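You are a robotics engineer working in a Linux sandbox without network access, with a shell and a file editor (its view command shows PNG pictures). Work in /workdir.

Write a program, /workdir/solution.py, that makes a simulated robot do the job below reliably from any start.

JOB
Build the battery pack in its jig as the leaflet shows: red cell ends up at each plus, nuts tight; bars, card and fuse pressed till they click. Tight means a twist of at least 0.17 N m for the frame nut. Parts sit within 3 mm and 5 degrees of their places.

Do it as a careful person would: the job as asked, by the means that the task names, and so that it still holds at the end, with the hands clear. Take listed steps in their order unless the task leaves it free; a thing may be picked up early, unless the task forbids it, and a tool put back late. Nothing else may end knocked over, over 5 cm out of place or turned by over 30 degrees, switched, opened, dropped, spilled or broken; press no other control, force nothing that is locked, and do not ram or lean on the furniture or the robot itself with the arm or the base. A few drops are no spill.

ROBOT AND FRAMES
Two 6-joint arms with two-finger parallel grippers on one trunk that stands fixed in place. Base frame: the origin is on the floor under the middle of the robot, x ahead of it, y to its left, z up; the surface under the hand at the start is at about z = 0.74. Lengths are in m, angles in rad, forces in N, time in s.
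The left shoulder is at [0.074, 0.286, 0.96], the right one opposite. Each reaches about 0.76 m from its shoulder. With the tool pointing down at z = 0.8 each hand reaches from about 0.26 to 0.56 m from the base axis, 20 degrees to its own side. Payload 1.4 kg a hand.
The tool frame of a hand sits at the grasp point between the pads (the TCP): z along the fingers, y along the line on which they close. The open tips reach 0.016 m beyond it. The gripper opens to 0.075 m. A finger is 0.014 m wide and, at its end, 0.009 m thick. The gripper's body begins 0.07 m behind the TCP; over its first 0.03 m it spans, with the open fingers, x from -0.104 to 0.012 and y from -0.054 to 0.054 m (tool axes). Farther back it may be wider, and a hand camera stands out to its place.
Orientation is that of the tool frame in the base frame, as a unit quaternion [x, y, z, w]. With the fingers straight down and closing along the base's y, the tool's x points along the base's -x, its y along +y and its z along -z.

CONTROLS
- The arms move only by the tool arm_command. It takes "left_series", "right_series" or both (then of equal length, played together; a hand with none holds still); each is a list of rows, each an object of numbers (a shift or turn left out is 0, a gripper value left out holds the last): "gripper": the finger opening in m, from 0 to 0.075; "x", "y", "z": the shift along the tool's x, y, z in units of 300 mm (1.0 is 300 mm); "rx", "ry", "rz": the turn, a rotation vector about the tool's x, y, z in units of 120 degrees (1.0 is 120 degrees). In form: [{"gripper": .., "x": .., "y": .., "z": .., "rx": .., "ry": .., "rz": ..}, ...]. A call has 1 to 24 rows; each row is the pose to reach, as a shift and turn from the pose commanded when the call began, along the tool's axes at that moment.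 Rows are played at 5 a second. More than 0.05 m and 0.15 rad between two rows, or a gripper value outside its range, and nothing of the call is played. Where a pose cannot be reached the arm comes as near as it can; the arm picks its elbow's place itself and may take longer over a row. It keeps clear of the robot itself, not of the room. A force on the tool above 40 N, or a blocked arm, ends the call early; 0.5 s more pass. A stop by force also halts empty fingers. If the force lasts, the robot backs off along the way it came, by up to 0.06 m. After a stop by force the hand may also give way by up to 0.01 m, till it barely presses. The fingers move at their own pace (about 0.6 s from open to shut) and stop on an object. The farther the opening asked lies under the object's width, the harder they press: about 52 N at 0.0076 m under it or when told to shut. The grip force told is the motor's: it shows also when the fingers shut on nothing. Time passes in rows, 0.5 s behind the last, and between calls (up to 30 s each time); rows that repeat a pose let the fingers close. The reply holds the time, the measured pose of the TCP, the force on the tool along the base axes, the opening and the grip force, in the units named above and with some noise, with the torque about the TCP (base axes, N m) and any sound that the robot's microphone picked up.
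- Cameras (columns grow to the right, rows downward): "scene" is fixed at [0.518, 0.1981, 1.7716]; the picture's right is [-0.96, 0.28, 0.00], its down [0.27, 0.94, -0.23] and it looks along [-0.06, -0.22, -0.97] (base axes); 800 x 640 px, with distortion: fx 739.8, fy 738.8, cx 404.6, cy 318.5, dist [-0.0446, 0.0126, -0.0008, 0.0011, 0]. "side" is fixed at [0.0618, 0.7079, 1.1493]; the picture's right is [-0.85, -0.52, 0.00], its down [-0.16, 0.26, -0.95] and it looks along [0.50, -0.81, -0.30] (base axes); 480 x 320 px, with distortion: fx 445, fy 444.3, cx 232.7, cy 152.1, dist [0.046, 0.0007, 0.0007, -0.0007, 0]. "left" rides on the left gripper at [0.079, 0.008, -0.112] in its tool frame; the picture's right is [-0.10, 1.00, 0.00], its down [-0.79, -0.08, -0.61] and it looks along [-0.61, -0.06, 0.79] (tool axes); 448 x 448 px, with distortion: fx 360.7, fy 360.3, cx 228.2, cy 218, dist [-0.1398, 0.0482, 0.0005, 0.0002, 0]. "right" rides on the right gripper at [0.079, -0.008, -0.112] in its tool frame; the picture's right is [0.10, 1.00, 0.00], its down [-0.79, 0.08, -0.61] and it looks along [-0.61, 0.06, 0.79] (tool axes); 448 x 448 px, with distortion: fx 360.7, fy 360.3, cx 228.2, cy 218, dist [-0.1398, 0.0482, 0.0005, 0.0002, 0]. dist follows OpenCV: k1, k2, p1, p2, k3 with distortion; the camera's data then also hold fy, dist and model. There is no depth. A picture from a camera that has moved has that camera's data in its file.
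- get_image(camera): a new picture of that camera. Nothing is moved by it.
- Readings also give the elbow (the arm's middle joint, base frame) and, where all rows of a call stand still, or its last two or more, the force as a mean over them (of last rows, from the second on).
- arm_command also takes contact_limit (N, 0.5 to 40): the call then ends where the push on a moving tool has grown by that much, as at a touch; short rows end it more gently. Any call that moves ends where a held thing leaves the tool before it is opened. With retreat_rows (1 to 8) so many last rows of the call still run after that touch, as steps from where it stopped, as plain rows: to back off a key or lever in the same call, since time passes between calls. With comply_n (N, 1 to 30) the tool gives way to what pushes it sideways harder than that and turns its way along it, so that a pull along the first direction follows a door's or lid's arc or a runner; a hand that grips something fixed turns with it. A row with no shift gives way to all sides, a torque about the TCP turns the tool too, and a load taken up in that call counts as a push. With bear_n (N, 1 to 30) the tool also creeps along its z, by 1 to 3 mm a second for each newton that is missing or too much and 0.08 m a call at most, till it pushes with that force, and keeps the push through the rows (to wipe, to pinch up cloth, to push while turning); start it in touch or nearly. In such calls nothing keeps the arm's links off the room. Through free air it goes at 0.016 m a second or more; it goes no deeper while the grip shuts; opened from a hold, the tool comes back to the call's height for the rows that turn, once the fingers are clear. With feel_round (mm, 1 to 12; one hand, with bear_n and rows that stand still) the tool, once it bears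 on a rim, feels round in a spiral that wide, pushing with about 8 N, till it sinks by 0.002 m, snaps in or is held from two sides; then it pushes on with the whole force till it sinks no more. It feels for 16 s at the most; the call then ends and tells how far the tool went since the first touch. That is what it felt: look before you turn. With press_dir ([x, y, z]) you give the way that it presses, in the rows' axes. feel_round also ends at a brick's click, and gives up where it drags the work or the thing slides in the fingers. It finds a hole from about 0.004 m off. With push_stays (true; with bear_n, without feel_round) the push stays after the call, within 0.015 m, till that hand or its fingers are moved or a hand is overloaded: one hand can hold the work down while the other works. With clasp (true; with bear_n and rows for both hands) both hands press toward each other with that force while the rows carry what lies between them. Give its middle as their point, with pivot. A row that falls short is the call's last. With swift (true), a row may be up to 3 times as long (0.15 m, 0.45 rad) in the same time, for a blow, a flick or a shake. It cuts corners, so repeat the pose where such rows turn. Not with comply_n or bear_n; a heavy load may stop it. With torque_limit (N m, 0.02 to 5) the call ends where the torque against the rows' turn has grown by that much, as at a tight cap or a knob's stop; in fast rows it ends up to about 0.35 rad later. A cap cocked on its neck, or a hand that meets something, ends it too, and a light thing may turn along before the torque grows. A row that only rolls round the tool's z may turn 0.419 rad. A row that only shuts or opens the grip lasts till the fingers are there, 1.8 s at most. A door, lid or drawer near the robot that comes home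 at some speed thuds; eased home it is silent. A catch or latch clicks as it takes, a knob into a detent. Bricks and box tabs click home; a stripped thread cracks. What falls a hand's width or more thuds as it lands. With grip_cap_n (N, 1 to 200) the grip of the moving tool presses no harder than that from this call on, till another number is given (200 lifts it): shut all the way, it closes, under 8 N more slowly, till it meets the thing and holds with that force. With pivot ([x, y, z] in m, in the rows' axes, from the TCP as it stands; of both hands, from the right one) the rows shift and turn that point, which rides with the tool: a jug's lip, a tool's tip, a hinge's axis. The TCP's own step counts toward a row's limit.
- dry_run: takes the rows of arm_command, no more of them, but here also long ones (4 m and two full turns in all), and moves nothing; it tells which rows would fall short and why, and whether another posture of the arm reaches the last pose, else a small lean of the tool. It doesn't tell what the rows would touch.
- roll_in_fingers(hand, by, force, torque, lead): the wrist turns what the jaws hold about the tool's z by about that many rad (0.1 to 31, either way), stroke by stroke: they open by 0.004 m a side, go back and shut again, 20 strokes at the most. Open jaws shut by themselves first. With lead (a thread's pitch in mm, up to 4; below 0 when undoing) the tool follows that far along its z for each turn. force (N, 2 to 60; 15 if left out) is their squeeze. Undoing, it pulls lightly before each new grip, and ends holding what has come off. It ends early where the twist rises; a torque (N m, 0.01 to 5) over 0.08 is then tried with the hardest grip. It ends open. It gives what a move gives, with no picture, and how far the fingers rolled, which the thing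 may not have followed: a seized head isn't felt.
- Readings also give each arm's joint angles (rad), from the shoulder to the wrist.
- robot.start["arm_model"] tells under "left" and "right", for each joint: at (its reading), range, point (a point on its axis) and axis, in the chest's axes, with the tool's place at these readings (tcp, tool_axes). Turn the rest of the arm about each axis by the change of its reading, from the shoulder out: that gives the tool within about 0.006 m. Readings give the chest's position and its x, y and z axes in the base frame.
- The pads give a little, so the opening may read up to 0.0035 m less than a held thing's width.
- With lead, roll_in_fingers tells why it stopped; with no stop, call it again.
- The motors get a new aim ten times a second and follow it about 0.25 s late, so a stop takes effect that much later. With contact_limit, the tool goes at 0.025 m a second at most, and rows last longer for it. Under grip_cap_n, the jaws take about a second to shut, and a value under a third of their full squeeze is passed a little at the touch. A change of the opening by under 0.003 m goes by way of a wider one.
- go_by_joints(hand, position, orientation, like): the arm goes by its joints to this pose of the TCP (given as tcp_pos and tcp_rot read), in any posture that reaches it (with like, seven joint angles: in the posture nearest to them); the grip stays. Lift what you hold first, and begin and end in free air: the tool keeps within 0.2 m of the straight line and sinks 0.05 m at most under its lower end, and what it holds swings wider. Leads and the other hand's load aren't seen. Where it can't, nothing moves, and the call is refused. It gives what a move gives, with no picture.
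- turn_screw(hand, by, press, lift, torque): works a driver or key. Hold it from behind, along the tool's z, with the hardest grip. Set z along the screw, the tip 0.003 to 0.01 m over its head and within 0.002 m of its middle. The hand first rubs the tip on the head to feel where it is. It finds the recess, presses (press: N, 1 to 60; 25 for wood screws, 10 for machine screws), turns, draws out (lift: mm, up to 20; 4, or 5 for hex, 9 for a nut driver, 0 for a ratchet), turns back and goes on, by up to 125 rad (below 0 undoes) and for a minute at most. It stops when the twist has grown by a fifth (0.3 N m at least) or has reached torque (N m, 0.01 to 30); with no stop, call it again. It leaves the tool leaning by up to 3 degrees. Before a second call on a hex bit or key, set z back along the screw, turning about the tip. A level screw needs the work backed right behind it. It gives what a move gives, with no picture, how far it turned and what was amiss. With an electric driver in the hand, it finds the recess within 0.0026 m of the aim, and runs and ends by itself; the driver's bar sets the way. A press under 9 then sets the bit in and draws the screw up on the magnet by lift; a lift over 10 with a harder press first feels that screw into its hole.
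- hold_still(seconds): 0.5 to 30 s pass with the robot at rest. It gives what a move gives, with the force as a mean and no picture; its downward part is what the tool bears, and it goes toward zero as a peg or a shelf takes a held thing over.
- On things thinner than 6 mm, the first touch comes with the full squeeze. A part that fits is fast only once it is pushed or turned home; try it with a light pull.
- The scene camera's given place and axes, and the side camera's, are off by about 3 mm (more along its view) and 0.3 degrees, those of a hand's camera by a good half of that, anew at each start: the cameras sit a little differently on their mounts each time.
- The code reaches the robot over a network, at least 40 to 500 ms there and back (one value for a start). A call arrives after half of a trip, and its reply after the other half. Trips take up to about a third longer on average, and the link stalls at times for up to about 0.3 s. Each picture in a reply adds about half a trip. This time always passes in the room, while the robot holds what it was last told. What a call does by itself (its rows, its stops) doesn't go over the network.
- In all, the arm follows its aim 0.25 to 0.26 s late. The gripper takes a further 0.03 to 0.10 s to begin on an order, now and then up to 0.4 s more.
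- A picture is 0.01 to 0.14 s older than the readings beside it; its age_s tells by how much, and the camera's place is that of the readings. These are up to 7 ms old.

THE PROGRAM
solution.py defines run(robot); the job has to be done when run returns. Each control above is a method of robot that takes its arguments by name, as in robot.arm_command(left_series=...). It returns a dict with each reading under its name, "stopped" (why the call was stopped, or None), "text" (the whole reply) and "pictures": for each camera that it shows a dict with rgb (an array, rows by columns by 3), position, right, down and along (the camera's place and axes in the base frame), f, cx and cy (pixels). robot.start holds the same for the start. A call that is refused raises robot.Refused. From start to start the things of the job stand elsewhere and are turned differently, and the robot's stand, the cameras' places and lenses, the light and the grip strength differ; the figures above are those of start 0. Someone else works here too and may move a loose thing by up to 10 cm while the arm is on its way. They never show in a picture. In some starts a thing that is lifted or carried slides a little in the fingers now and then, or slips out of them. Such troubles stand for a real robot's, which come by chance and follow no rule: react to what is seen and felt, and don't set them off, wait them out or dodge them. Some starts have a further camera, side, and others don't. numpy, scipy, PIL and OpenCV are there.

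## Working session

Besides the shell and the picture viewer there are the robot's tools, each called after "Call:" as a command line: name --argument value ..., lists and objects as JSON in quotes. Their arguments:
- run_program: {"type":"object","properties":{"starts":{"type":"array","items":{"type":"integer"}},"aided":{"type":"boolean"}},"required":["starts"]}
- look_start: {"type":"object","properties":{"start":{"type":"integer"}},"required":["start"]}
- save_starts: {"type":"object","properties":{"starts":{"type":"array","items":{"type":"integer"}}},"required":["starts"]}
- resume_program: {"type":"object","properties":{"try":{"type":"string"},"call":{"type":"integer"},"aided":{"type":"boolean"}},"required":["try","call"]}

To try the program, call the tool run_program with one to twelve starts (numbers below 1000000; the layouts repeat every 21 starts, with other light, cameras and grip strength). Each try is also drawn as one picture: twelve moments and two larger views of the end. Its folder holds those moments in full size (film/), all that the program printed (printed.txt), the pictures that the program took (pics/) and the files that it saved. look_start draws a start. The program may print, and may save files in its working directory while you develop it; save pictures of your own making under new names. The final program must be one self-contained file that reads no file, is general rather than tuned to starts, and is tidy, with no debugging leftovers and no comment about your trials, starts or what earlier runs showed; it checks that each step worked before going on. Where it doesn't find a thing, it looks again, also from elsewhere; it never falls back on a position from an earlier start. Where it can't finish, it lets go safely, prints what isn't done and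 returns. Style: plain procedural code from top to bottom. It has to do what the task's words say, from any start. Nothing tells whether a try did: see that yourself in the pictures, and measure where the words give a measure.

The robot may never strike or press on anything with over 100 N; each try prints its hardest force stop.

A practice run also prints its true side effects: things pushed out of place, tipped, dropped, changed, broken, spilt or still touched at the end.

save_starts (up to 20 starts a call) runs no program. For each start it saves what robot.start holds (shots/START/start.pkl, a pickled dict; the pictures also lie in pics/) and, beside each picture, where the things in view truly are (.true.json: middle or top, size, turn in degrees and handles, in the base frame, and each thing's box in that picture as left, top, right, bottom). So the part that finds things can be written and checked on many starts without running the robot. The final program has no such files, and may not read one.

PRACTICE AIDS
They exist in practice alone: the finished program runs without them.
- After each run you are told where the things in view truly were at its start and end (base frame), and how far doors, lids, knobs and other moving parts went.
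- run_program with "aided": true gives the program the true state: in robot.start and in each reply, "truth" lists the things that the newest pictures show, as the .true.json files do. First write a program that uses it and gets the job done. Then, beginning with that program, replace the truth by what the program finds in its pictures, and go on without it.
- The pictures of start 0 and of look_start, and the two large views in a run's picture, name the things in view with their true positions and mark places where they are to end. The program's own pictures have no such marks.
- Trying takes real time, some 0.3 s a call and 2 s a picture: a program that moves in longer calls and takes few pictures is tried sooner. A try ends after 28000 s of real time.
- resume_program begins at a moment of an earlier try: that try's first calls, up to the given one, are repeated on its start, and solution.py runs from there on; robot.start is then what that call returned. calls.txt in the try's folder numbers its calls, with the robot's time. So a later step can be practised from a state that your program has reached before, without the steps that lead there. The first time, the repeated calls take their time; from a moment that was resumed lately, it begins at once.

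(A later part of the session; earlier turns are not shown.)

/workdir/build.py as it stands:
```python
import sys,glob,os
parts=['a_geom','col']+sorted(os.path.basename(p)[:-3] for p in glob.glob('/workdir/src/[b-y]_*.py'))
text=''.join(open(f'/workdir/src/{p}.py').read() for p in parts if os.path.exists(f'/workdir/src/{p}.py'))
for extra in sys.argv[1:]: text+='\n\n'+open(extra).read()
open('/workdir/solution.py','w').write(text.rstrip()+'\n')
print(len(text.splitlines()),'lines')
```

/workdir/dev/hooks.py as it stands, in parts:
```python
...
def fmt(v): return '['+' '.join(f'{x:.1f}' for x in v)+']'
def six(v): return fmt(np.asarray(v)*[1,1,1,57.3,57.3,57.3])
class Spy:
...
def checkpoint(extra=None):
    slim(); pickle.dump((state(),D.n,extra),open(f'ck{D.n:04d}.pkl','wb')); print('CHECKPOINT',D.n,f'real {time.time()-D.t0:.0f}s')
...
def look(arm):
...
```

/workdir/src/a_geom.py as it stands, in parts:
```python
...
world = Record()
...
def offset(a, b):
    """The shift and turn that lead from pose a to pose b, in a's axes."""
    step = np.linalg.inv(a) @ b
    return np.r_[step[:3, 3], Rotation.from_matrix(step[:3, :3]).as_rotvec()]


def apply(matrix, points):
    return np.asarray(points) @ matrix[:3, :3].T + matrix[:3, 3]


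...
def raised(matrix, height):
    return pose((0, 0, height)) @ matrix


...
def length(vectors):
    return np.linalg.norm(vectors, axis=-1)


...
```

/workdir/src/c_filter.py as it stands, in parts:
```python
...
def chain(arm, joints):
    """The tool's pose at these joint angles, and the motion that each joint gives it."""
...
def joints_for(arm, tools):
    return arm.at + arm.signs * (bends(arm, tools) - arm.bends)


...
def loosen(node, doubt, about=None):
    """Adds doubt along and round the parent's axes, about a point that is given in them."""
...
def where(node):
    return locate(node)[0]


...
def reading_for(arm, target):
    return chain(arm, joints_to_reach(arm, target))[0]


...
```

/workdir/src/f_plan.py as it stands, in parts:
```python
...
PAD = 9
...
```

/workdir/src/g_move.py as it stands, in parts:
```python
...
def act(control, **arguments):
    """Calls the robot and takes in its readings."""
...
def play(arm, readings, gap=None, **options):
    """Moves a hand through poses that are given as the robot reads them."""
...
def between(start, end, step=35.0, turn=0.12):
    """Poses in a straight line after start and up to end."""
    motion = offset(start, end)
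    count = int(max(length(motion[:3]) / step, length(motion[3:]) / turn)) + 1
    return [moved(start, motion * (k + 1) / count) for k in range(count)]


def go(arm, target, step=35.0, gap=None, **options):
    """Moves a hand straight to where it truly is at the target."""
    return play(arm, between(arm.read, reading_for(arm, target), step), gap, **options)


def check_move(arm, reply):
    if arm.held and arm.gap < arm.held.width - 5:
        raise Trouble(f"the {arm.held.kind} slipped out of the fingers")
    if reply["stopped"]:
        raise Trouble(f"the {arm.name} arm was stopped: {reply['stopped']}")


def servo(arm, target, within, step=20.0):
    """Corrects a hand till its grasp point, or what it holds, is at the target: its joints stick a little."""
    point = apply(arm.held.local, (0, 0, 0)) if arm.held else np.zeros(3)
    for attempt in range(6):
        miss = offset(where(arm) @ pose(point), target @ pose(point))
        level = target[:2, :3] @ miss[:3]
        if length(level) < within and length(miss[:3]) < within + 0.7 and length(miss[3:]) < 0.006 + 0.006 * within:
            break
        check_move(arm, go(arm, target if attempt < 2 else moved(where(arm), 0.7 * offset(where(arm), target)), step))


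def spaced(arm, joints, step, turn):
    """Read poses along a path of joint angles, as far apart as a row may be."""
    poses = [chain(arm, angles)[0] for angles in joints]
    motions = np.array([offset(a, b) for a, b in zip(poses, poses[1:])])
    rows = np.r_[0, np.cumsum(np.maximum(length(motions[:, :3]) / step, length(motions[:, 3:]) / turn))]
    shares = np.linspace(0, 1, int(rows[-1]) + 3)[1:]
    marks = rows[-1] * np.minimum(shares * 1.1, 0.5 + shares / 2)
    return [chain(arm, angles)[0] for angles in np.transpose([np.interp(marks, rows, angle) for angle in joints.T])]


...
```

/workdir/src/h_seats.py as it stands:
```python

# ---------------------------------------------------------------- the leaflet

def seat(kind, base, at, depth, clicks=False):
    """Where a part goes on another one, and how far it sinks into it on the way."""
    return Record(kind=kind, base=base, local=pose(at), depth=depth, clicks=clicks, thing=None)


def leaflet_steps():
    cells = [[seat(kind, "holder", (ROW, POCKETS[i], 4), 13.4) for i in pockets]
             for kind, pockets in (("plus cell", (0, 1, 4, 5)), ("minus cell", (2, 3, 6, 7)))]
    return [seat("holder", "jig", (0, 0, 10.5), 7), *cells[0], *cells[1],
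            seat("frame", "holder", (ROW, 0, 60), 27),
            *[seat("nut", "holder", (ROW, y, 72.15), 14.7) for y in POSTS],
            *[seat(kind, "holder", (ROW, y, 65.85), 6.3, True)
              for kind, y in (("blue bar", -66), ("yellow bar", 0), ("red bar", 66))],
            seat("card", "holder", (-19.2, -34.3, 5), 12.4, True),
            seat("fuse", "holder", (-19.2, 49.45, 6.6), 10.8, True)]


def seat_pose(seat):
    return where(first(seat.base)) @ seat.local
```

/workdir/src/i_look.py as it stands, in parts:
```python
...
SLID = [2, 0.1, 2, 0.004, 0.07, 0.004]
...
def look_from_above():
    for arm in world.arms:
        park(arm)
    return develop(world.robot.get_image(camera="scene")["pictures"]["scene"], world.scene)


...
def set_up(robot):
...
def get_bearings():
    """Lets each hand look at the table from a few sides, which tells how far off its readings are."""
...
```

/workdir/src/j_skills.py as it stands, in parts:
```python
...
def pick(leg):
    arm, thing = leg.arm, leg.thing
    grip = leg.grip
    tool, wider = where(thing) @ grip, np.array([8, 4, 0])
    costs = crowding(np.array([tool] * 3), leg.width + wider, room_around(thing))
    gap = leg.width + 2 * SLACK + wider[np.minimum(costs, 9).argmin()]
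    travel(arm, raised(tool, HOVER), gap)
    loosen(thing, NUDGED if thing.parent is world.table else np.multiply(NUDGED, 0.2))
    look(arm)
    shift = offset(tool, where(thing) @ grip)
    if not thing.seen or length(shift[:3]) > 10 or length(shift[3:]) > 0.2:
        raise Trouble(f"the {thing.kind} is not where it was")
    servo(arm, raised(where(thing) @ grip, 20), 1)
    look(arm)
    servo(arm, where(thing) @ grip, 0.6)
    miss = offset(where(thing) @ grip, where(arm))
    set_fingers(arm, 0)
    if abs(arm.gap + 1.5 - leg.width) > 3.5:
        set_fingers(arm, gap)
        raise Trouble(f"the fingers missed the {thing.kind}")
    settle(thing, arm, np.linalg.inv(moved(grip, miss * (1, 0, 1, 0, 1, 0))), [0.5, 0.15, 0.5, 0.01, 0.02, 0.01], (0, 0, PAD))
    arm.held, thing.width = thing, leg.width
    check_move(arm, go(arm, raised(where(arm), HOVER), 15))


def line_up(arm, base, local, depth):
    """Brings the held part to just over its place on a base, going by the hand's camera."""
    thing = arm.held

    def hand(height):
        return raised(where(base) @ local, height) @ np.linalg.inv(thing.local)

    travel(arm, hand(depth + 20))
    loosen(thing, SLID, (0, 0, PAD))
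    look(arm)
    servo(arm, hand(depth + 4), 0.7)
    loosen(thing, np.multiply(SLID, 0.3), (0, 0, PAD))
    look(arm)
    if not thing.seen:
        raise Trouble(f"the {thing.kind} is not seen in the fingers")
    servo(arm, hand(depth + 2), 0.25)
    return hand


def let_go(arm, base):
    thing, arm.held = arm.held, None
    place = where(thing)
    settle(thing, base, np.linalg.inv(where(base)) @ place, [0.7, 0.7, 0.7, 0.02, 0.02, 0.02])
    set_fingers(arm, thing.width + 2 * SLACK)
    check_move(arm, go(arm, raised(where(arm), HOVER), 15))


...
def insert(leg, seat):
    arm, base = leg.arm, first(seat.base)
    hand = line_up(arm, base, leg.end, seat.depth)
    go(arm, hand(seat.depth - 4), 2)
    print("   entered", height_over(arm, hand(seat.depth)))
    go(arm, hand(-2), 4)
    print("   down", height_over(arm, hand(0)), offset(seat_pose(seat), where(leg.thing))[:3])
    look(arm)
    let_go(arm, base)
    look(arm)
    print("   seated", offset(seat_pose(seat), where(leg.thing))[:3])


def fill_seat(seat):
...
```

```bash
cd /workdir; python - <<'E'
p='/workdir/src/g_move.py'; s=open(p).read()
a=s.index("def servo"); b=s.index("def spaced")
s=s[:a]+'''def servo(arm, target, within, turn=0.012, tries=4):
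    """Corrects a hand till its grasp point, or the foot of what it holds, is at the target.
    The joints stick a little, so the wrist is left alone once it is near enough."""
    point = arm.held.local[:3, 3] if arm.held else np.zeros(3)
    for _ in range(tries):
        shift = apply(target, point) - apply(where(arm), point)
        if length(offset(where(arm), target)[3:]) > turn or length(shift) > 6:
            goal = reading_for(arm, target)
        elif length(shift * (1, 1, 0.6)) > within:
            joints = joints_for(arm, arm.read)
            motions = chain(arm, joints)[1][:, :3]
            joints[:3] += np.linalg.solve(motions[:3] + np.cross(motions[3:].T, apply(arm.read, point)).T, shift)
            goal = chain(arm, joints)[0]
        else:
            break
        check_move(arm, play(arm, between(arm.read, goal, 10) + [goal]))


'''+s[b:]
s=s.replace('''    return play(arm, between(arm.read, reading_for(arm, target), step), gap, **options)''','''    goal = reading_for(arm, target)
    return play(arm, between(arm.read, goal, step) + [goal], gap, **options)''')
s+='''

def bear_down(arm, force, **options):
    """Presses straight down with this force."""
    down = [-float(part) for part in where(arm)[2, :3]]
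    return play(arm, [arm.read] * 10, bear_n=force, press_dir=down, **options)
'''
open(p,'w').write(s)
p='/workdir/src/j_skills.py'; s=open(p).read()
s=s.replace("servo(arm, hand(depth + 4), 0.7)","servo(arm, hand(depth + 4), 1.5)").replace("servo(arm, hand(depth + 2), 0.25)","servo(arm, hand(depth + 2), 0.6, 0.008, 5)")
s=s.replace("servo(arm, raised(where(thing) @ grip, 20), 1)","servo(arm, raised(where(thing) @ grip, 20), 2.5, 0.03)").replace("servo(arm, where(thing) @ grip, 0.6)","servo(arm, where(thing) @ grip, 0.8)")
a=s.index("    go(arm, hand(seat.depth - 4), 2)"); b=s.index("    let_go(arm, base)")
s=s[:a]+'''    print("   before", six(offset(where(base) @ leg.end, where(leg.thing))), fmt(where(leg.thing)[:3, 3] - seat_pose(seat)[:3, 3]))
    if seat.kind == "holder":
        go(arm, hand(-1), 3)
    else:
        bear_down(arm, 25 if seat.clicks else 8, feel_round=3)
    print("   after", six(offset(where(base) @ leg.end, where(leg.thing))), fmt(where(leg.thing)[:3, 3] - seat_pose(seat)[:3, 3]))
    loosen(leg.thing, SLID, (0, 0, PAD))
    look(arm)
    print("   seen", six(offset(where(base) @ leg.end, where(leg.thing))), fmt(where(leg.thing)[:3, 3] - seat_pose(seat)[:3, 3]))
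    if seat.kind == "nut":
        for _ in range(4):
            reply = act("roll_in_fingers", hand=arm.name, by=12, force=15, torque=0.25, lead=1.5)
            print("   nut", fmt(where(leg.thing)[:3, 3] - seat_pose(seat)[:3, 3]))
            if "twist" in reply["text"] or reply["stopped"]:
                break
'''+s[b:]
s=s.replace('''offset(seat_pose(seat), where(leg.thing))[:3])''','''six(offset(where(base) @ leg.end, where(leg.thing))), fmt(where(leg.thing)[:3, 3] - seat_pose(seat)[:3, 3]))''')
open(p,'w').write(s)
p='/workdir/src/h_seats.py'; s=open(p).read()
s=s.replace("POCKETS[i], 4), 13.4)","POCKETS[i], 8), 9.4)")
open(p,'w').write(s)
E
cat > dev/run1.py <<'E'
def run(robot):
    robot=Spy(robot)
    set_up(robot); get_bearings()
    print([(t.kind,t.found) for t in world.things if not t.found])
    try:
        for seat in world.seats:
            checkpoint(); fill_seat(seat)
        checkpoint(); look_from_above()
    except Exception: traceback.print_exc(file=__import__('sys').stdout)
E
python build.py dev/hooks.py dev/run1.py
```

```text
1580 lines
```

Call:
run_program --starts '[2,9,10]'

```text
start 2: the program ran to its end; ended at 308 s after 160 calls; force stops 0; side effects: none; picture: runs/014_start2/film.png
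truly, at the start (base frame, m): 
truly, at the end (base frame, m): 
 r n3 d[-0.7 4.1 -18.1] got[-2.1 6.8 -18.2] F[-0.3 0.1 0.0] gap16.5  
  148 t290 arm_ r n2 d[1.4 -2.7 0.1] got[1.7 -1.9 -0.8] F[-1.1 -1.5 0.3] gap16.5  
  149 look r hand [-0.1 1.2 0.0 0.0 0.1 -0.0] plus cell 0.74/0.75[-0.6 -0.2 0.4 -0.0 0.1 -0.0] minus cell 0.71/0.59[0.4 0.4 -0.1 0.2 -0.1 0.0]
  150 t292 arm_ r n2 d[1.0 -1.5 -0.9] got[-0.1 0.3 -0.1] F[-0.5 0.0 0.3] gap16.5  
  151 t293 arm_ r n2 d[1.1 -1.7 -0.8] got[1.8 -2.2 -0.7] F[-0.1 -0.3 0.8] gap16.5  
  152 t294 arm_ r n2 d[-1.2 0.7 -0.2] got[-2.0 1.2 -0.4] F[2.0 2.8 2.7] gap16.5  
  153 t295 arm_ r n2 d[0.9 -0.7 0.2] got[1.1 -1.1 0.3] F[2.8 3.1 1.0] gap16.5  
   before [-0.4 -0.5 11.4 0.2 -0.1 -0.1] [0.3 -0.3 11.4]
  154 t300 arm_ r n10 d[0.0 0.0 0.0] got[1.6 1.6 -14.6] F[-1.2 0.1 3.3] gap16.5 {'bear_n': 8, 'press_dir': [0.4555059263368141, -0.014331669257180308, 0.8901173823313082], 'feel_round': 3} stopped in row 10 (right hand): it sank and bears again, or is held from two sides; the commanded pose is now the measured one the right tool went since the first touch: [0.001, 0.002, -0.0139] stopped in row 10 (right hand): it sank and bears again, or is held from two sides; the commanded pose is now the measured one
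   after [2.9 0.3 -3.1 1.1 -0.4 0.1] [1.8 2.1 -3.2]
  155 look r hand [0.2 0.7 -0.2 0.1 -0.0 -0.0] plus cell 0.75/0.56[0.2 -0.5 0.0 -0.0 0.0 0.0] minus cell 0.78/0.53[-1.2 -1.5 0.1 -1.0 0.9 -0.0]
   seen [1.0 -0.9 -2.9 -0.0 0.4 0.1] [1.3 -0.0 -2.9]
  156 t302 arm_ r n3 d[0.0 0.0 0.0] got[-0.1 -0.3 -0.6] F[-0.2 -0.5 1.2] gap23.8  
  157 t304 arm_ r n4 d[0.2 -0.3 40.3] got[-0.7 -0.6 36.6] F[0.2 -0.3 -2.0] gap23.8  
  158 look r hand [1.3 1.1 1.1 -0.0 0.2 -0.0] plus cell 0.75/0.54[0.4 -0.7 0.2 -0.1 -0.0 0.0]
   seated [0.9 -0.7 -3.1 0.0 -1.2 0.1] [1.1 0.1 -3.1]
CHECKPOINT 158 real 382s
PICK minus cell right at[553.7 -123.6 766.0] cost 1.8 legs 1 pitch 23/20 pad[0.0 0.0 56.0]
  159 t308 arm_ r n12 d[172.4 -240.0 8.3] got[174.3 -237.9 13.3] F[-4.1 -0.6 -0.7] gap31.9  
  160 look r hand [-0.2 1.2 -0.9 -0.1 -0.1 0.1] minus cell 0.50/0.51[-15.3 -1.8 -0.0 0.1 0.0 -0.0]
Traceback (most recent call last):
  File "solution.py", line 1578, in run
    checkpoint(); fill_seat(seat)
                  ~~~~~~~~~^^^^^^
  File "solution.py", line 1501, in fill_seat
    pick(leg)
    ~~~~^^^^^
  File "solution.py", line 1564, in pick
    return _pick(leg)
  File "solution.py", line 1422, in pick
    raise Trouble(f"the {thing.kind} is not where it was")
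<run_path>.Trouble: the minus cell is not where it was

start 9: the program ran to its end; ended at 1088 s after 462 calls; force stops 0; side effects: pack nut0 on the floor; picture: runs/014_start9/film.png
truly, at the start (base frame, m): 
truly, at the end (base frame, m): lower cell frame middle [0.371, 0.071, 0.796], turned -90.0 degrees; lithium cell middle [0.384, 0.126, 0.788], turned -82.0 degrees; lithium cell middle [0.384, 0.037, 0.788], turned 127.0 degrees; lithium cell middle [0.384, 0.082, 0.788], turned -30.0 degrees; lithium cell middle [0.384, -0.008, 0.788], turned -149.0 degrees; lithium cell middle [0.385, 0.149, 0.788], turned -58.0 degrees; lithium cell middle [0.384, 0.059, 0.788], turned -76.0 degrees; lithium cell middle [0.384, 0.105, 0.788], turned -31.0 degrees; lithium cell middle [0.384, 0.015, 0.788], turned -14.0 degrees; upper cell frame middle [0.384, 0.071, 0.819], turned -90.0 degrees; frame nut middle [0.279, -0.475, 0.01], turned 175.0 degrees; frame nut middle [0.384, 0.179, 0.834], turned 29.0 degrees; red link bar middle [0.384, 0.138, 0.83], turned 90.0 degrees; yellow link bar middle [0.384, 0.071, 0.83], turned 90.0 degrees; blue link bar middle [0.384, 0.004, 0.83], turned 90.0 degrees; protection card middle [0.297, 0.042, 0.748], turned -50.0 degrees
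 arm_ r n3 d[-0.0 0.0 -0.0] got[0.8 0.2 -0.1] F[1.9 2.5 4.5] gap27.5  
  447 t1060 arm_ r n4 d[0.7 -0.3 40.5] got[4.1 2.2 33.2] F[1.1 1.0 -1.8] gap27.5  
  448 t1065 arm_ r n24 d[16.9 353.0 93.0] got[16.4 355.6 96.9] F[-0.2 -1.2 1.5] gap27.5  
  449 t1067 arm_ r n5 d[-2.3 1.2 -70.0] got[-1.6 -1.4 -70.2] F[-0.4 0.7 1.6] gap27.5  
  450 look r hand [-0.5 -0.7 1.2 0.1 0.3 0.3] yellow bar!! 0.67/0.11 card!! 0.25/0.68 fuse 0.97/0.47[-0.5 0.1 -1.6 0.2 2.2 0.1] nut!! 0.50/0.30
  451 t1069 arm_ r n3 d[-1.3 1.3 -18.3] got[-1.0 0.8 -18.5] F[0.1 -1.5 1.8] gap27.5  
  452 look r hand [-0.6 -0.1 -0.3 0.1 0.2 0.0] yellow bar!! 0.62/0.11 card!! 0.43/0.61 blue bar 0.76/0.92[8.9 -2.7 -0.2 -0.2 -0.2 -3.9] fuse 0.98/0.42[0.6 -0.0 0.0 -0.0 -0.4 0.0]
  453 t1070 arm_ r n2 d[-0.2 0.3 -2.7] got[0.3 -1.0 -4.4] F[-0.6 -2.2 1.4] gap27.5  
  454 t1071 arm_ r n2 d[-0.6 1.0 1.6] got[-0.3 2.0 1.1] F[-0.1 -1.8 0.2] gap27.5  
  455 t1072 arm_ r n2 d[-0.3 -1.0 0.5] got[-0.2 -0.8 -0.3] F[0.8 1.6 -0.9] gap27.5  
   before [0.1 0.1 12.0 0.2 -0.1 0.1] [0.1 0.1 12.0]
  456 t1079 arm_ r n10 d[-0.0 -0.0 -0.0] got[4.5 -0.1 -13.9] F[-0.6 0.1 2.0] gap27.5 {'bear_n': 25, 'press_dir': [0.8743785173764158, 0.0023533212381872458, 0.4852387765108747], 'feel_round': 3} stopped in row 10 (right hand): it sank and bears again, or is held from two sides; the commanded pose is now the measured one right hand out of reach, approached as far as the arm can: row 10 (row 10: the arm would meet the robot's body; short by 0.0 m and 0.0 rad) the right tool went since the first touch: [0.0022, 0.0003, -0.0103] stopped in row 10 (right hand): it sank and bears again, or is held from two sides; the commanded pose is now the measured one
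   after [7.7 0.4 1.5 1.5 -7.6 -1.5] [7.7 0.4 1.4]
  457 look r hand [-2.3 -0.8 2.9 0.4 -0.0 0.1] card!! 0.37/0.56 blue bar 0.95/0.90[3.4 -0.9 0.2 0.1 0.2 0.9] fuse 0.97/0.21[1.9 -0.0 0.4 -0.1 -0.9 0.0]
   seen [13.0 -0.8 3.0 1.3 -8.5 -1.9] [13.0 -0.8 2.9]
  458 t1080 arm_ r n3 d[-0.0 0.0 0.0] got[-0.1 0.1 -1.3] F[-0.4 -0.4 1.2] gap34.4  
  459 t1082 arm_ r n4 d[1.0 -0.6 40.4] got[0.4 -1.6 36.2] F[-0.6 0.9 -1.0] gap34.4  
  460 look r hand [2.0 1.2 -4.4 -0.4 0.2 -0.3] yellow bar!! 0.57/0.11 card!! 0.41/0.70 red bar 0.83/0.99[2.3 -1.3 -0.0 0.0 0.0 0.7] fuse 0.64/0.29[0.5 0.5 -0.3 -0.7 -1.1 0.0] nut!! 0.37/0.35
   seated [13.5 -0.3 2.8 0.5 -9.6 -2.0] [13.5 -0.3 2.7]
CHECKPOINT 460 real 1452s
  461 t1088 arm_ r n24 d[-143.2 -626.5 161.4] got[-141.2 -627.6 161.1] F[1.4 -1.8 0.2] gap34.4

start 10: the program ran to its end; ended at 298 s after 136 calls; force stops 0; side effects: none; picture: runs/014_start10/film.png
truly, at the start (base frame, m): 
truly, at the end (base frame, m): 
1.0 -4.7] got[115.0 -110.4 -0.9] F[-0.5 0.2 2.0] gap31.7  
  119 look r hand [0.1 1.0 -1.2 -0.1 -0.0 -0.0] 
  120 t262 arm_ r n4 d[-0.4 -0.4 -25.9] got[0.2 -1.2 -26.6] F[0.0 0.5 1.7] gap31.7  
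  121 look r hand [0.0 0.1 -0.6 0.0 -0.0 0.0] 
  122 t264 arm_ r n3 d[-0.4 0.9 -19.9] got[-0.4 0.9 -19.8] F[0.4 -0.8 1.1] gap31.7  
  123 t266 arm_ r n3 d[0.0 -0.0 0.0] got[0.1 -0.5 -0.6] F[-2.4 0.0 1.6] gap16.7  
  124 t267 arm_ r n4 d[-0.0 -0.2 40.7] got[0.8 0.2 37.1] F[0.1 0.2 -2.4] gap16.7  
  125 t271 arm_ r n17 d[-116.0 195.7 15.4] got[-115.2 195.2 19.3] F[-0.4 0.1 0.8] gap16.7  
  126 look r hand [-0.0 1.3 -0.6 0.0 -0.1 -0.1] minus cell 0.76/0.55[-1.2 -0.3 2.2 -0.0 0.6 -0.0]
  127 t273 arm_ r n4 d[0.1 1.6 -22.5] got[1.0 1.1 -23.5] F[-2.7 -2.1 0.0] gap16.7  
  128 look r hand [-1.0 1.7 0.2 -0.0 -0.1 -0.1] plus cell 0.72/0.69[-0.3 -0.1 0.4 0.1 -0.2 0.0] minus cell 0.64/0.49[1.4 0.4 -0.4 0.3 -0.8 0.0]
  129 t275 arm_ r n2 d[0.8 -1.0 -0.8] got[1.6 -0.1 -1.3] F[-1.2 -0.7 -0.2] gap16.7  
  130 t276 arm_ r n2 d[-0.9 -0.9 0.5] got[-0.6 -1.0 -0.5] F[1.3 0.5 0.9] gap16.7  
  131 t277 arm_ r n2 d[-0.4 0.1 0.9] got[0.0 0.1 0.2] F[0.4 0.9 -1.6] gap16.7  
   before [0.3 -0.2 10.7 -0.1 0.0 0.3] [0.3 -0.1 10.7]
  132 t294 arm_ r n10 d[-0.0 0.0 0.0] got[-0.3 -1.6 -1.5] F[1.0 1.0 9.1] gap16.7 {'bear_n': 8, 'press_dir': [0.27874510122250773, -0.001329257736086782, 0.9603642025910409], 'feel_round': 3}  the right tool went since the first touch: [-0.0001, -0.0009, -0.0001]
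   after [0.4 -1.0 9.1 -0.6 -1.6 0.3] [1.1 -0.1 9.1]
  133 look r hand [0.1 -0.2 -1.4 0.2 -0.2 0.1] minus cell 0.71/0.52[3.7 0.9 0.3 1.0 -4.1 0.0]
   seen [4.0 -0.5 11.1 0.4 -5.9 0.2] [1.5 3.4 11.2]
  134 t296 arm_ r n3 d[-0.0 -0.0 -0.0] got[1.8 0.2 1.5] F[0.3 0.2 -0.1] gap23.8  
  135 t298 arm_ r n4 d[0.1 -0.4 40.7] got[-5.0 -5.3 31.5] F[0.0 0.7 -1.5] gap23.8  
  136 look r hand [0.5 1.3 0.5 0.0 0.1 0.0] minus cell 0.57/0.53[-1.7 0.4 -0.1 1.6 -3.5 -0.0]
   seated [2.3 -0.1 10.8 1.9 -9.4 0.3] [0.7 1.9 10.8]
CHECKPOINT 136 real 395s
Traceback (most recent call last):
  File "solution.py", line 1578, in run
    checkpoint(); fill_seat(seat)
                  ~~~~~~~~~^^^^^^
  File "solution.py", line 1500, in fill_seat
    leg = choose_leg([thing for thing in known(*(other.thing for other in world.seats)) if thing.kind == seat.kind], seat)
  File "solution.py", line 1167, in choose_leg
    raise Trouble(f"no grasp takes the {seat.kind} to its place")
<run_path>.Trouble: no grasp takes the minus cell to its place
```

```bash
cd /workdir; cat > lg.sh <<'E'
#!/bin/bash
# lg.sh run [from] [to]
sed -e "s/; the commanded pose is now the measured one//g; s/'press_dir': \[[^]]*\]//; s/stopped in row [0-9]* ([a-z]* hand): //g" /workdir/runs/$1/printed.txt | awk -v a=${2:-0} -v b=${3:-99999} '{ if ($1 ~ /^[0-9]+$/) n=$1+0; if (n>=a && n<=b) print }' | cut -c1-${W:-330}
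E
chmod +x lg.sh; ./lg.sh 014_start9 | grep -E "PICK|before|after|seen|seated|bear_n|roll|nut \[" | sed -e 's/ d\[[^]]*\]//'
```

```text
PICK holder left at[508.3 217.0 742.6] cost 0.3 legs 1 pitch 15/15 pad[-0.0 -0.0 11.0]
   before [-0.1 -0.5 8.8 0.2 0.3 -0.1] [-0.1 -0.5 8.8]
   after [0.1 0.7 1.3 -0.1 0.2 0.1] [0.1 0.7 1.3]
   seen [0.2 0.3 2.0 -0.1 -0.1 -0.0] [0.2 0.3 2.0]
   seated [-0.2 0.1 1.6 -0.1 0.5 -0.0] [-0.2 0.1 1.6]
PICK plus cell left at[332.1 -126.1 742.0] cost 0.5 legs 1 pitch 15/15 pad[0.0 0.0 56.0]
   before [-0.0 -0.2 10.7 0.0 0.1 -0.1] [-0.0 -0.2 10.7]
  53 t124 arm_ l n10 got[0.4 -0.4 -15.2] F[-3.0 1.5 8.2] gap16.5 {'bear_n': 8, , 'feel_round': 3}  the left tool went since the first touch: [0.0008, 0.0002, 0.0]
   after [-0.0 -0.9 -4.4 -0.6 0.6 0.9] [-0.3 -0.8 -4.4]
   seen [0.6 0.5 -3.3 -0.5 0.3 1.2] [0.7 0.3 -3.4]
   seated [0.7 0.3 -3.0 -0.2 -0.3 1.2] [0.8 0.1 -3.0]
PICK plus cell left at[537.6 36.7 742.5] cost 0.9 legs 1 pitch 22/23 pad[0.0 0.0 56.0]
   before [0.4 -0.1 11.4 -0.1 0.4 -0.1] [0.2 -0.3 11.4]
  76 t168 arm_ l n10 got[-0.6 -2.7 -16.7] F[-2.8 2.2 7.7] gap16.4 {'bear_n': 8, , 'feel_round': 3}  the left tool went since the first touch: [0.0006, -0.0004, 0.0001]
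   after [2.5 -2.1 -5.3 -0.6 0.0 -0.3] [-0.6 -3.3 -5.3]
   seen [1.3 0.5 -4.2 -0.1 0.1 0.2] [1.1 -0.9 -4.2]
   seated [1.2 0.5 -4.1 0.7 -0.2 0.2] [1.0 -0.8 -4.1]
PICK plus cell right at[554.7 -98.9 747.1] cost 1.2 legs 1 pitch 30/30 pad[-0.0 0.0 56.0]
   before [-0.4 0.1 10.9 0.0 0.0 0.1] [-0.4 -0.0 10.9]
  100 t219 arm_ r n10 got[-1.6 0.0 -18.3] F[2.2 1.1 7.6] gap16.4 {'bear_n': 8, , 'feel_round': 3}  the right tool went since the first touch: [-0.0002, -0.0011, -0.0005]
   after [2.4 2.3 -6.6 2.4 -4.1 0.3] [1.7 2.8 -6.6]
   seen [1.0 0.4 -3.9 0.7 -0.8 -0.0] [0.8 0.6 -4.0]
   seated [0.5 0.5 -3.9 0.2 0.1 -0.0] [0.3 0.7 -3.9]
PICK plus cell right at[612.2 -140.3 743.4] cost 1.8 legs 1 pitch 30/30 pad[0.0 -0.0 56.0]
   before [-0.6 0.2 11.0 0.4 0.1 0.1] [-0.3 -0.5 11.0]
  121 t248 arm_ r n10 got[-0.7 2.7 -16.4] F[-0.7 -2.0 4.0] gap16.7 {'bear_n': 8, , 'feel_round': 3} it sank and bears again, or is held from two sides the right tool went since the first touch: [0.0004, 0.0007, -0.0141] it sank and bears again, or is held from two sides
   after [4.0 0.7 -4.8 0.0 -2.2 0.2] [0.4 4.0 -4.8]
   seen [2.2 -0.4 -4.1 -0.3 -0.6 0.1] [0.9 2.0 -4.1]
   seated [2.2 -0.3 -4.3 -0.9 -1.0 0.1] [0.8 2.0 -4.3]
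PICK minus cell right at[500.2 -99.1 747.1] cost 1.2 legs 1 pitch 22/22 pad[-0.0 0.0 56.0]
   before [1.8 -0.1 12.7 -0.2 -0.3 0.0] [1.1 1.6 12.7]
  145 t293 arm_ r n10 got[1.9 -2.6 -19.7] F[1.8 1.8 8.1] gap16.5 {'bear_n': 8, , 'feel_round': 3}  the right tool went since the first touch: [0.0003, -0.0006, 0.0]
   after [2.4 -2.8 -6.2 0.3 -2.0 -0.7] [3.6 0.6 -6.2]
   seen [3.3 0.3 -4.6 0.1 -2.1 -0.5] [1.4 3.0 -4.6]
   seated [3.5 0.4 -4.1 0.3 -1.7 -0.5] [1.4 3.2 -4.1]
PICK minus cell right at[500.1 -49.3 747.0] cost 1.1 legs 1 pitch 23/22 pad[-0.0 -0.0 56.0]
   before [-0.1 -0.1 11.6 0.2 0.1 0.3] [0.1 -0.2 11.6]
  165 t321 arm_ r n10 got[-0.3 2.3 -15.6] F[-0.2 0.7 2.6] gap16.7 {'bear_n': 8, , 'feel_round': 3} it sank and bears again, or is held from two sides the right tool went since the first touch: [0.001, 0.0008, -0.0136] it sank and bears again, or is held from two sides
   after [2.6 1.1 -3.8 0.4 -0.7 0.3] [0.4 2.8 -3.8]
   seen [1.2 -0.3 -4.0 -0.6 0.6 0.2] [0.8 0.9 -4.0]
   seated [1.5 -0.8 -4.6 -1.2 -0.7 0.2] [1.4 0.8 -4.6]
PICK minus cell right at[554.5 -148.5 747.1] cost 0.9 legs 1 pitch 23/22 pad[0.0 0.0 56.0]
   before [0.4 -0.0 11.4 -0.0 -0.3 0.2] [0.2 0.4 11.4]
  186 t364 arm_ r n10 got[1.6 -0.5 -17.7] F[1.2 0.0 8.3] gap16.8 {'bear_n': 8, , 'feel_round': 3}  the right tool went since the first touch: [0.0007, -0.0003, 0.0]
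   after [1.7 -1.4 -5.9 0.6 -1.6 0.7] [1.8 1.2 -5.9]
   seen [0.1 -0.8 -4.8 -0.3 1.3 0.6] [0.7 -0.1 -4.8]
   seated [0.4 -1.0 -4.8 -0.8 0.8 0.6] [1.1 0.1 -4.8]
PICK minus cell left at[555.0 0.5 746.8] cost 1.5 legs 1 pitch 30/30 pad[-0.0 -0.0 56.0]
   before [-1.4 -0.5 10.5 -0.2 0.0 -0.1] [-1.0 1.0 10.5]
  211 t405 arm_ l n10 got[-0.2 -4.2 -14.9] F[1.4 -1.9 1.9] gap17.0 {'bear_n': 8, , 'feel_round': 3} it sank and bears again, or is held from two sides the left tool went since the first touch: [-0.0001, -0.003, -0.014] it sank and bears again, or is held from two sides
   after [2.2 -2.7 -4.4 -0.6 -0.3 0.0] [-1.2 -3.2 -4.4]
   seen [2.3 -0.3 -4.5 -0.5 -1.0 0.3] [0.8 -2.2 -4.5]
   seated [1.6 -0.8 -4.5 -0.4 0.2 0.3] [0.1 -1.8 -4.5]
PICK frame left at[596.3 209.3 742.7] cost 3.2 legs 1 pitch 30/30 pad[-0.0 0.0 11.0]
   before [-0.0 -0.5 29.9 0.1 -0.3 -0.1] [0.2 -0.4 29.9]
  236 t451 arm_ l n10 got[0.0 -1.2 -31.7] F[-3.3 4.1 9.6] gap29.0 {'bear_n': 8, , 'feel_round': 3}  the left tool went since the first touch: [0.0007, 0.0001, -0.0005]
   after [0.2 -1.5 -1.3 -1.4 0.5 -0.1] [0.2 -1.5 -1.3]
   seen [1.6 -0.2 0.1 -0.3 0.3 0.2] [1.6 -0.2 0.1]
   seated [1.3 -0.5 -0.3 -0.5 -1.4 0.2] [1.3 -0.6 -0.3]
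PICK nut left at[321.0 226.9 742.9] cost 0.4 legs 1 pitch 0/0 pad[-0.0 0.0 10.0]
   before [-0.0 -0.1 15.9 -0.0 -0.0 -0.0] [0.0 0.1 15.9]
  257 t496 arm_ l n10 got[-0.8 -2.8 -10.7] F[0.9 1.0 9.1] gap21.1 {'bear_n': 8, , 'feel_round': 3}  the left tool went since the first touch: [0.0005, 0.0, -0.0012]
   after [1.7 0.9 5.3 -1.2 0.9 -0.3] [-0.6 -1.8 5.3]
   seen [-0.8 -0.1 6.9 -1.4 1.7 -0.1] [0.6 0.6 6.9]
  259 t571 roll l n0 d got[-5.8 0.4 -1.9] F[0.9 -1.0 -0.6] gap74.9 {'hand': 'left', 'by': 12, 'force': 15, 'torque': 0.25, 'lead': 1.5}  fingers rolled: 9.599 strokes: 4
   nut [-4.4 0.9 4.9]
  260 t634 roll l n0 d got[2.4 -0.3 -2.0] F[2.4 -0.8 -0.7] gap54.8 {'hand': 'left', 'by': 12, 'force': 15, 'torque': 0.25, 'lead': 1.5}  fingers rolled: 12.008 strokes: 5
   nut [-2.1 -0.5 3.1]
  261 t694 roll l n0 d got[0.4 1.2 -2.4] F[-0.6 -0.7 0.2] gap54.8 {'hand': 'left', 'by': 12, 'force': 15, 'torque': 0.25, 'lead': 1.5}  fingers rolled: 12.008 strokes: 5
   nut [-1.4 -0.5 1.0]
  262 t764 roll l n0 d got[1.0 1.5 -0.1] F[-2.0 0.6 0.2] gap74.5 {'hand': 'left', 'by': 12, 'force': 15, 'torque': 0.25, 'lead': 1.5} the twist at the wrist rose to the torque asked for fingers rolled: 3.944 strokes: 4 stopped: the twist at the wrist rose to the torque asked for
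   nut [-0.7 2.3 0.7]
   seated [-0.2 -1.5 1.3 -1.5 0.7 22.2] [-0.9 1.2 1.3]
PICK nut left at[403.0 235.4 743.1] cost 1.1 legs 1 pitch 0/0 pad[0.0 0.0 10.0]
   before [-0.4 -0.1 16.1 -0.2 -0.2 0.1] [-0.3 -0.1 16.1]
  282 t806 arm_ l n10 got[-2.0 -1.8 -1.9] F[2.8 0.2 10.9] gap21.3 {'bear_n': 8, , 'feel_round': 3}  the left tool went since the first touch: [-0.0001, -0.0004, 0.0]
   after [-2.5 -2.7 14.2 -1.6 -0.0 -0.4] [-2.4 -2.6 14.2]
   seen [-0.3 -1.6 15.2 -0.5 -0.9 -0.1] [-0.2 -1.6 15.2]
  284 t830 roll l n0 d got[3.6 7.1 -15.2] F[-4.4 2.5 -0.1] gap5.3 {'hand': 'left', 'by': 12, 'force': 15, 'torque': 0.25, 'lead': 1.5} the grip shut on nothing heard: thud fingers rolled: 3.491 strokes: 2 stopped: the grip shut on nothing
   nut [-0.7 1.6 -0.5]
   seated [-0.7 1.6 -0.5 -1.5 -3.4 -84.3] [-0.7 1.6 -0.5]
PICK blue bar left at[453.1 -16.3 743.1] cost 3.6 legs 1 pitch 0/0 pad[0.0 -0.0 15.0]
   before [-0.1 -0.2 8.1 0.3 0.0 0.0] [-0.1 -0.2 8.1]
  304 t857 arm_ l n10 got[1.2 1.7 -5.3] F[3.0 -4.3 6.3] gap14.6 {'bear_n': 25, , 'feel_round': 3} it sank and bears again, or is held from two sides the left tool went since the first touch: [0.0002, 0.0005, -0.0009] heard: snap it sank and bears again, or is held from two sides
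   after [1.4 1.7 3.0 0.1 -0.7 0.2] [1.4 1.7 3.0]
   seen [1.2 2.8 5.1 2.7 -0.8 -0.0] [1.3 2.8 5.1]
   seated [1.2 2.5 5.9 1.7 -0.8 0.1] [1.2 2.5 5.9]
PICK yellow bar right at[398.4 -279.8 743.3] cost 9.9 legs 2 pitch 23/22 pad[0.0 0.0 15.0]
PICK yellow bar left at[340.1 -139.5 744.4] cost 2.5 legs 1 pitch 0/0 pad[0.0 -0.0 15.0]
   before [0.4 0.0 8.9 0.1 0.1 0.4] [-0.4 -0.0 8.9]
  356 t932 arm_ l n10 got[-0.3 2.4 -3.5] F[-0.1 0.4 2.1] gap14.6 {'bear_n': 25, , 'feel_round': 3} it sank and bears again, or is held from two sides the left tool went since the first touch: [0.0002, 0.0028, -0.004] heard: snap it sank and bears again, or is held from two sides
   after [0.1 -2.7 5.4 -0.4 1.3 0.1] [-0.1 2.8 5.4]
   seen [-0.8 -3.0 5.5 -0.4 1.5 0.1] [0.8 3.0 5.5]
   seated [-0.8 -3.0 6.0 -0.8 1.4 0.1] [0.8 3.0 6.0]
PICK red bar left at[426.2 298.7 743.5] cost 1.0 legs 1 pitch 0/0 pad[-0.0 -0.0 15.0]
   before [-0.1 -0.5 8.1 0.1 -0.2 0.2] [-0.1 -0.5 8.1]
  378 t965 arm_ l n10 got[-0.2 3.5 -5.0] F[0.7 -0.5 2.6] gap14.3 {'bear_n': 25, , 'feel_round': 3} it sank and bears again, or is held from two sides the left tool went since the first touch: [0.0001, 0.0004, -0.0007] heard: snap it sank and bears again, or is held from two sides
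   after [-0.2 3.0 3.2 0.2 -0.3 0.3] [-0.2 3.0 3.2]
   seen [-0.2 2.8 3.8 0.2 -0.5 0.1] [-0.2 2.9 3.8]
   seated [0.0 2.7 4.3 0.4 -0.7 -0.0] [0.1 2.7 4.3]
PICK card right at[501.2 -226.2 747.3] cost 4.2 legs 1 pitch 27/30 pad[-3.0 0.0 30.0]
   before [0.5 1.2 14.9 -0.2 -0.3 0.1] [0.6 1.2 14.9]
  407 t1016 arm_ r n10 got[-0.3 0.4 -7.4] F[-0.3 -2.0 6.8] gap58.4 {'bear_n': 25, , 'feel_round': 3}  the right tool went since the first touch: [0.0003, 0.0015, -0.0018]
   after [4.0 1.1 9.1 -0.5 -6.4 -2.1] [4.1 1.1 9.1]
   seen [8.3 1.1 12.0 -0.4 -8.7 -2.7] [8.3 1.1 12.0]
   seated [8.3 1.1 12.0 -0.4 -8.7 -2.7] [8.3 1.1 12.0]
PICK fuse right at[380.5 -177.3 747.8] cost 16.5 legs 2 pitch 15/15 pad[-5.5 0.0 22.0]
PICK fuse right at[320.4 -275.2 747.8] cost 7.2 legs 1 pitch -30/60 pad[-5.5 0.0 22.0]
   before [0.1 0.1 12.0 0.2 -0.1 0.1] [0.1 0.1 12.0]
  456 t1079 arm_ r n10 got[4.5 -0.1 -13.9] F[-0.6 0.1 2.0] gap27.5 {'bear_n': 25, , 'feel_round': 3} it sank and bears again, or is held from two sides right hand out of reach, approached as far as the arm can: row 10 (row 10: the arm would meet the robot's body; short by 0.0 m and 0.0 rad) the right tool went 
   after [7.7 0.4 1.5 1.5 -7.6 -1.5] [7.7 0.4 1.4]
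   seen [13.0 -0.8 3.0 1.3 -8.5 -1.9] [13.0 -0.8 2.9]
   seated [13.5 -0.3 2.8 0.5 -9.6 -2.0] [13.5 -0.3 2.7]
```

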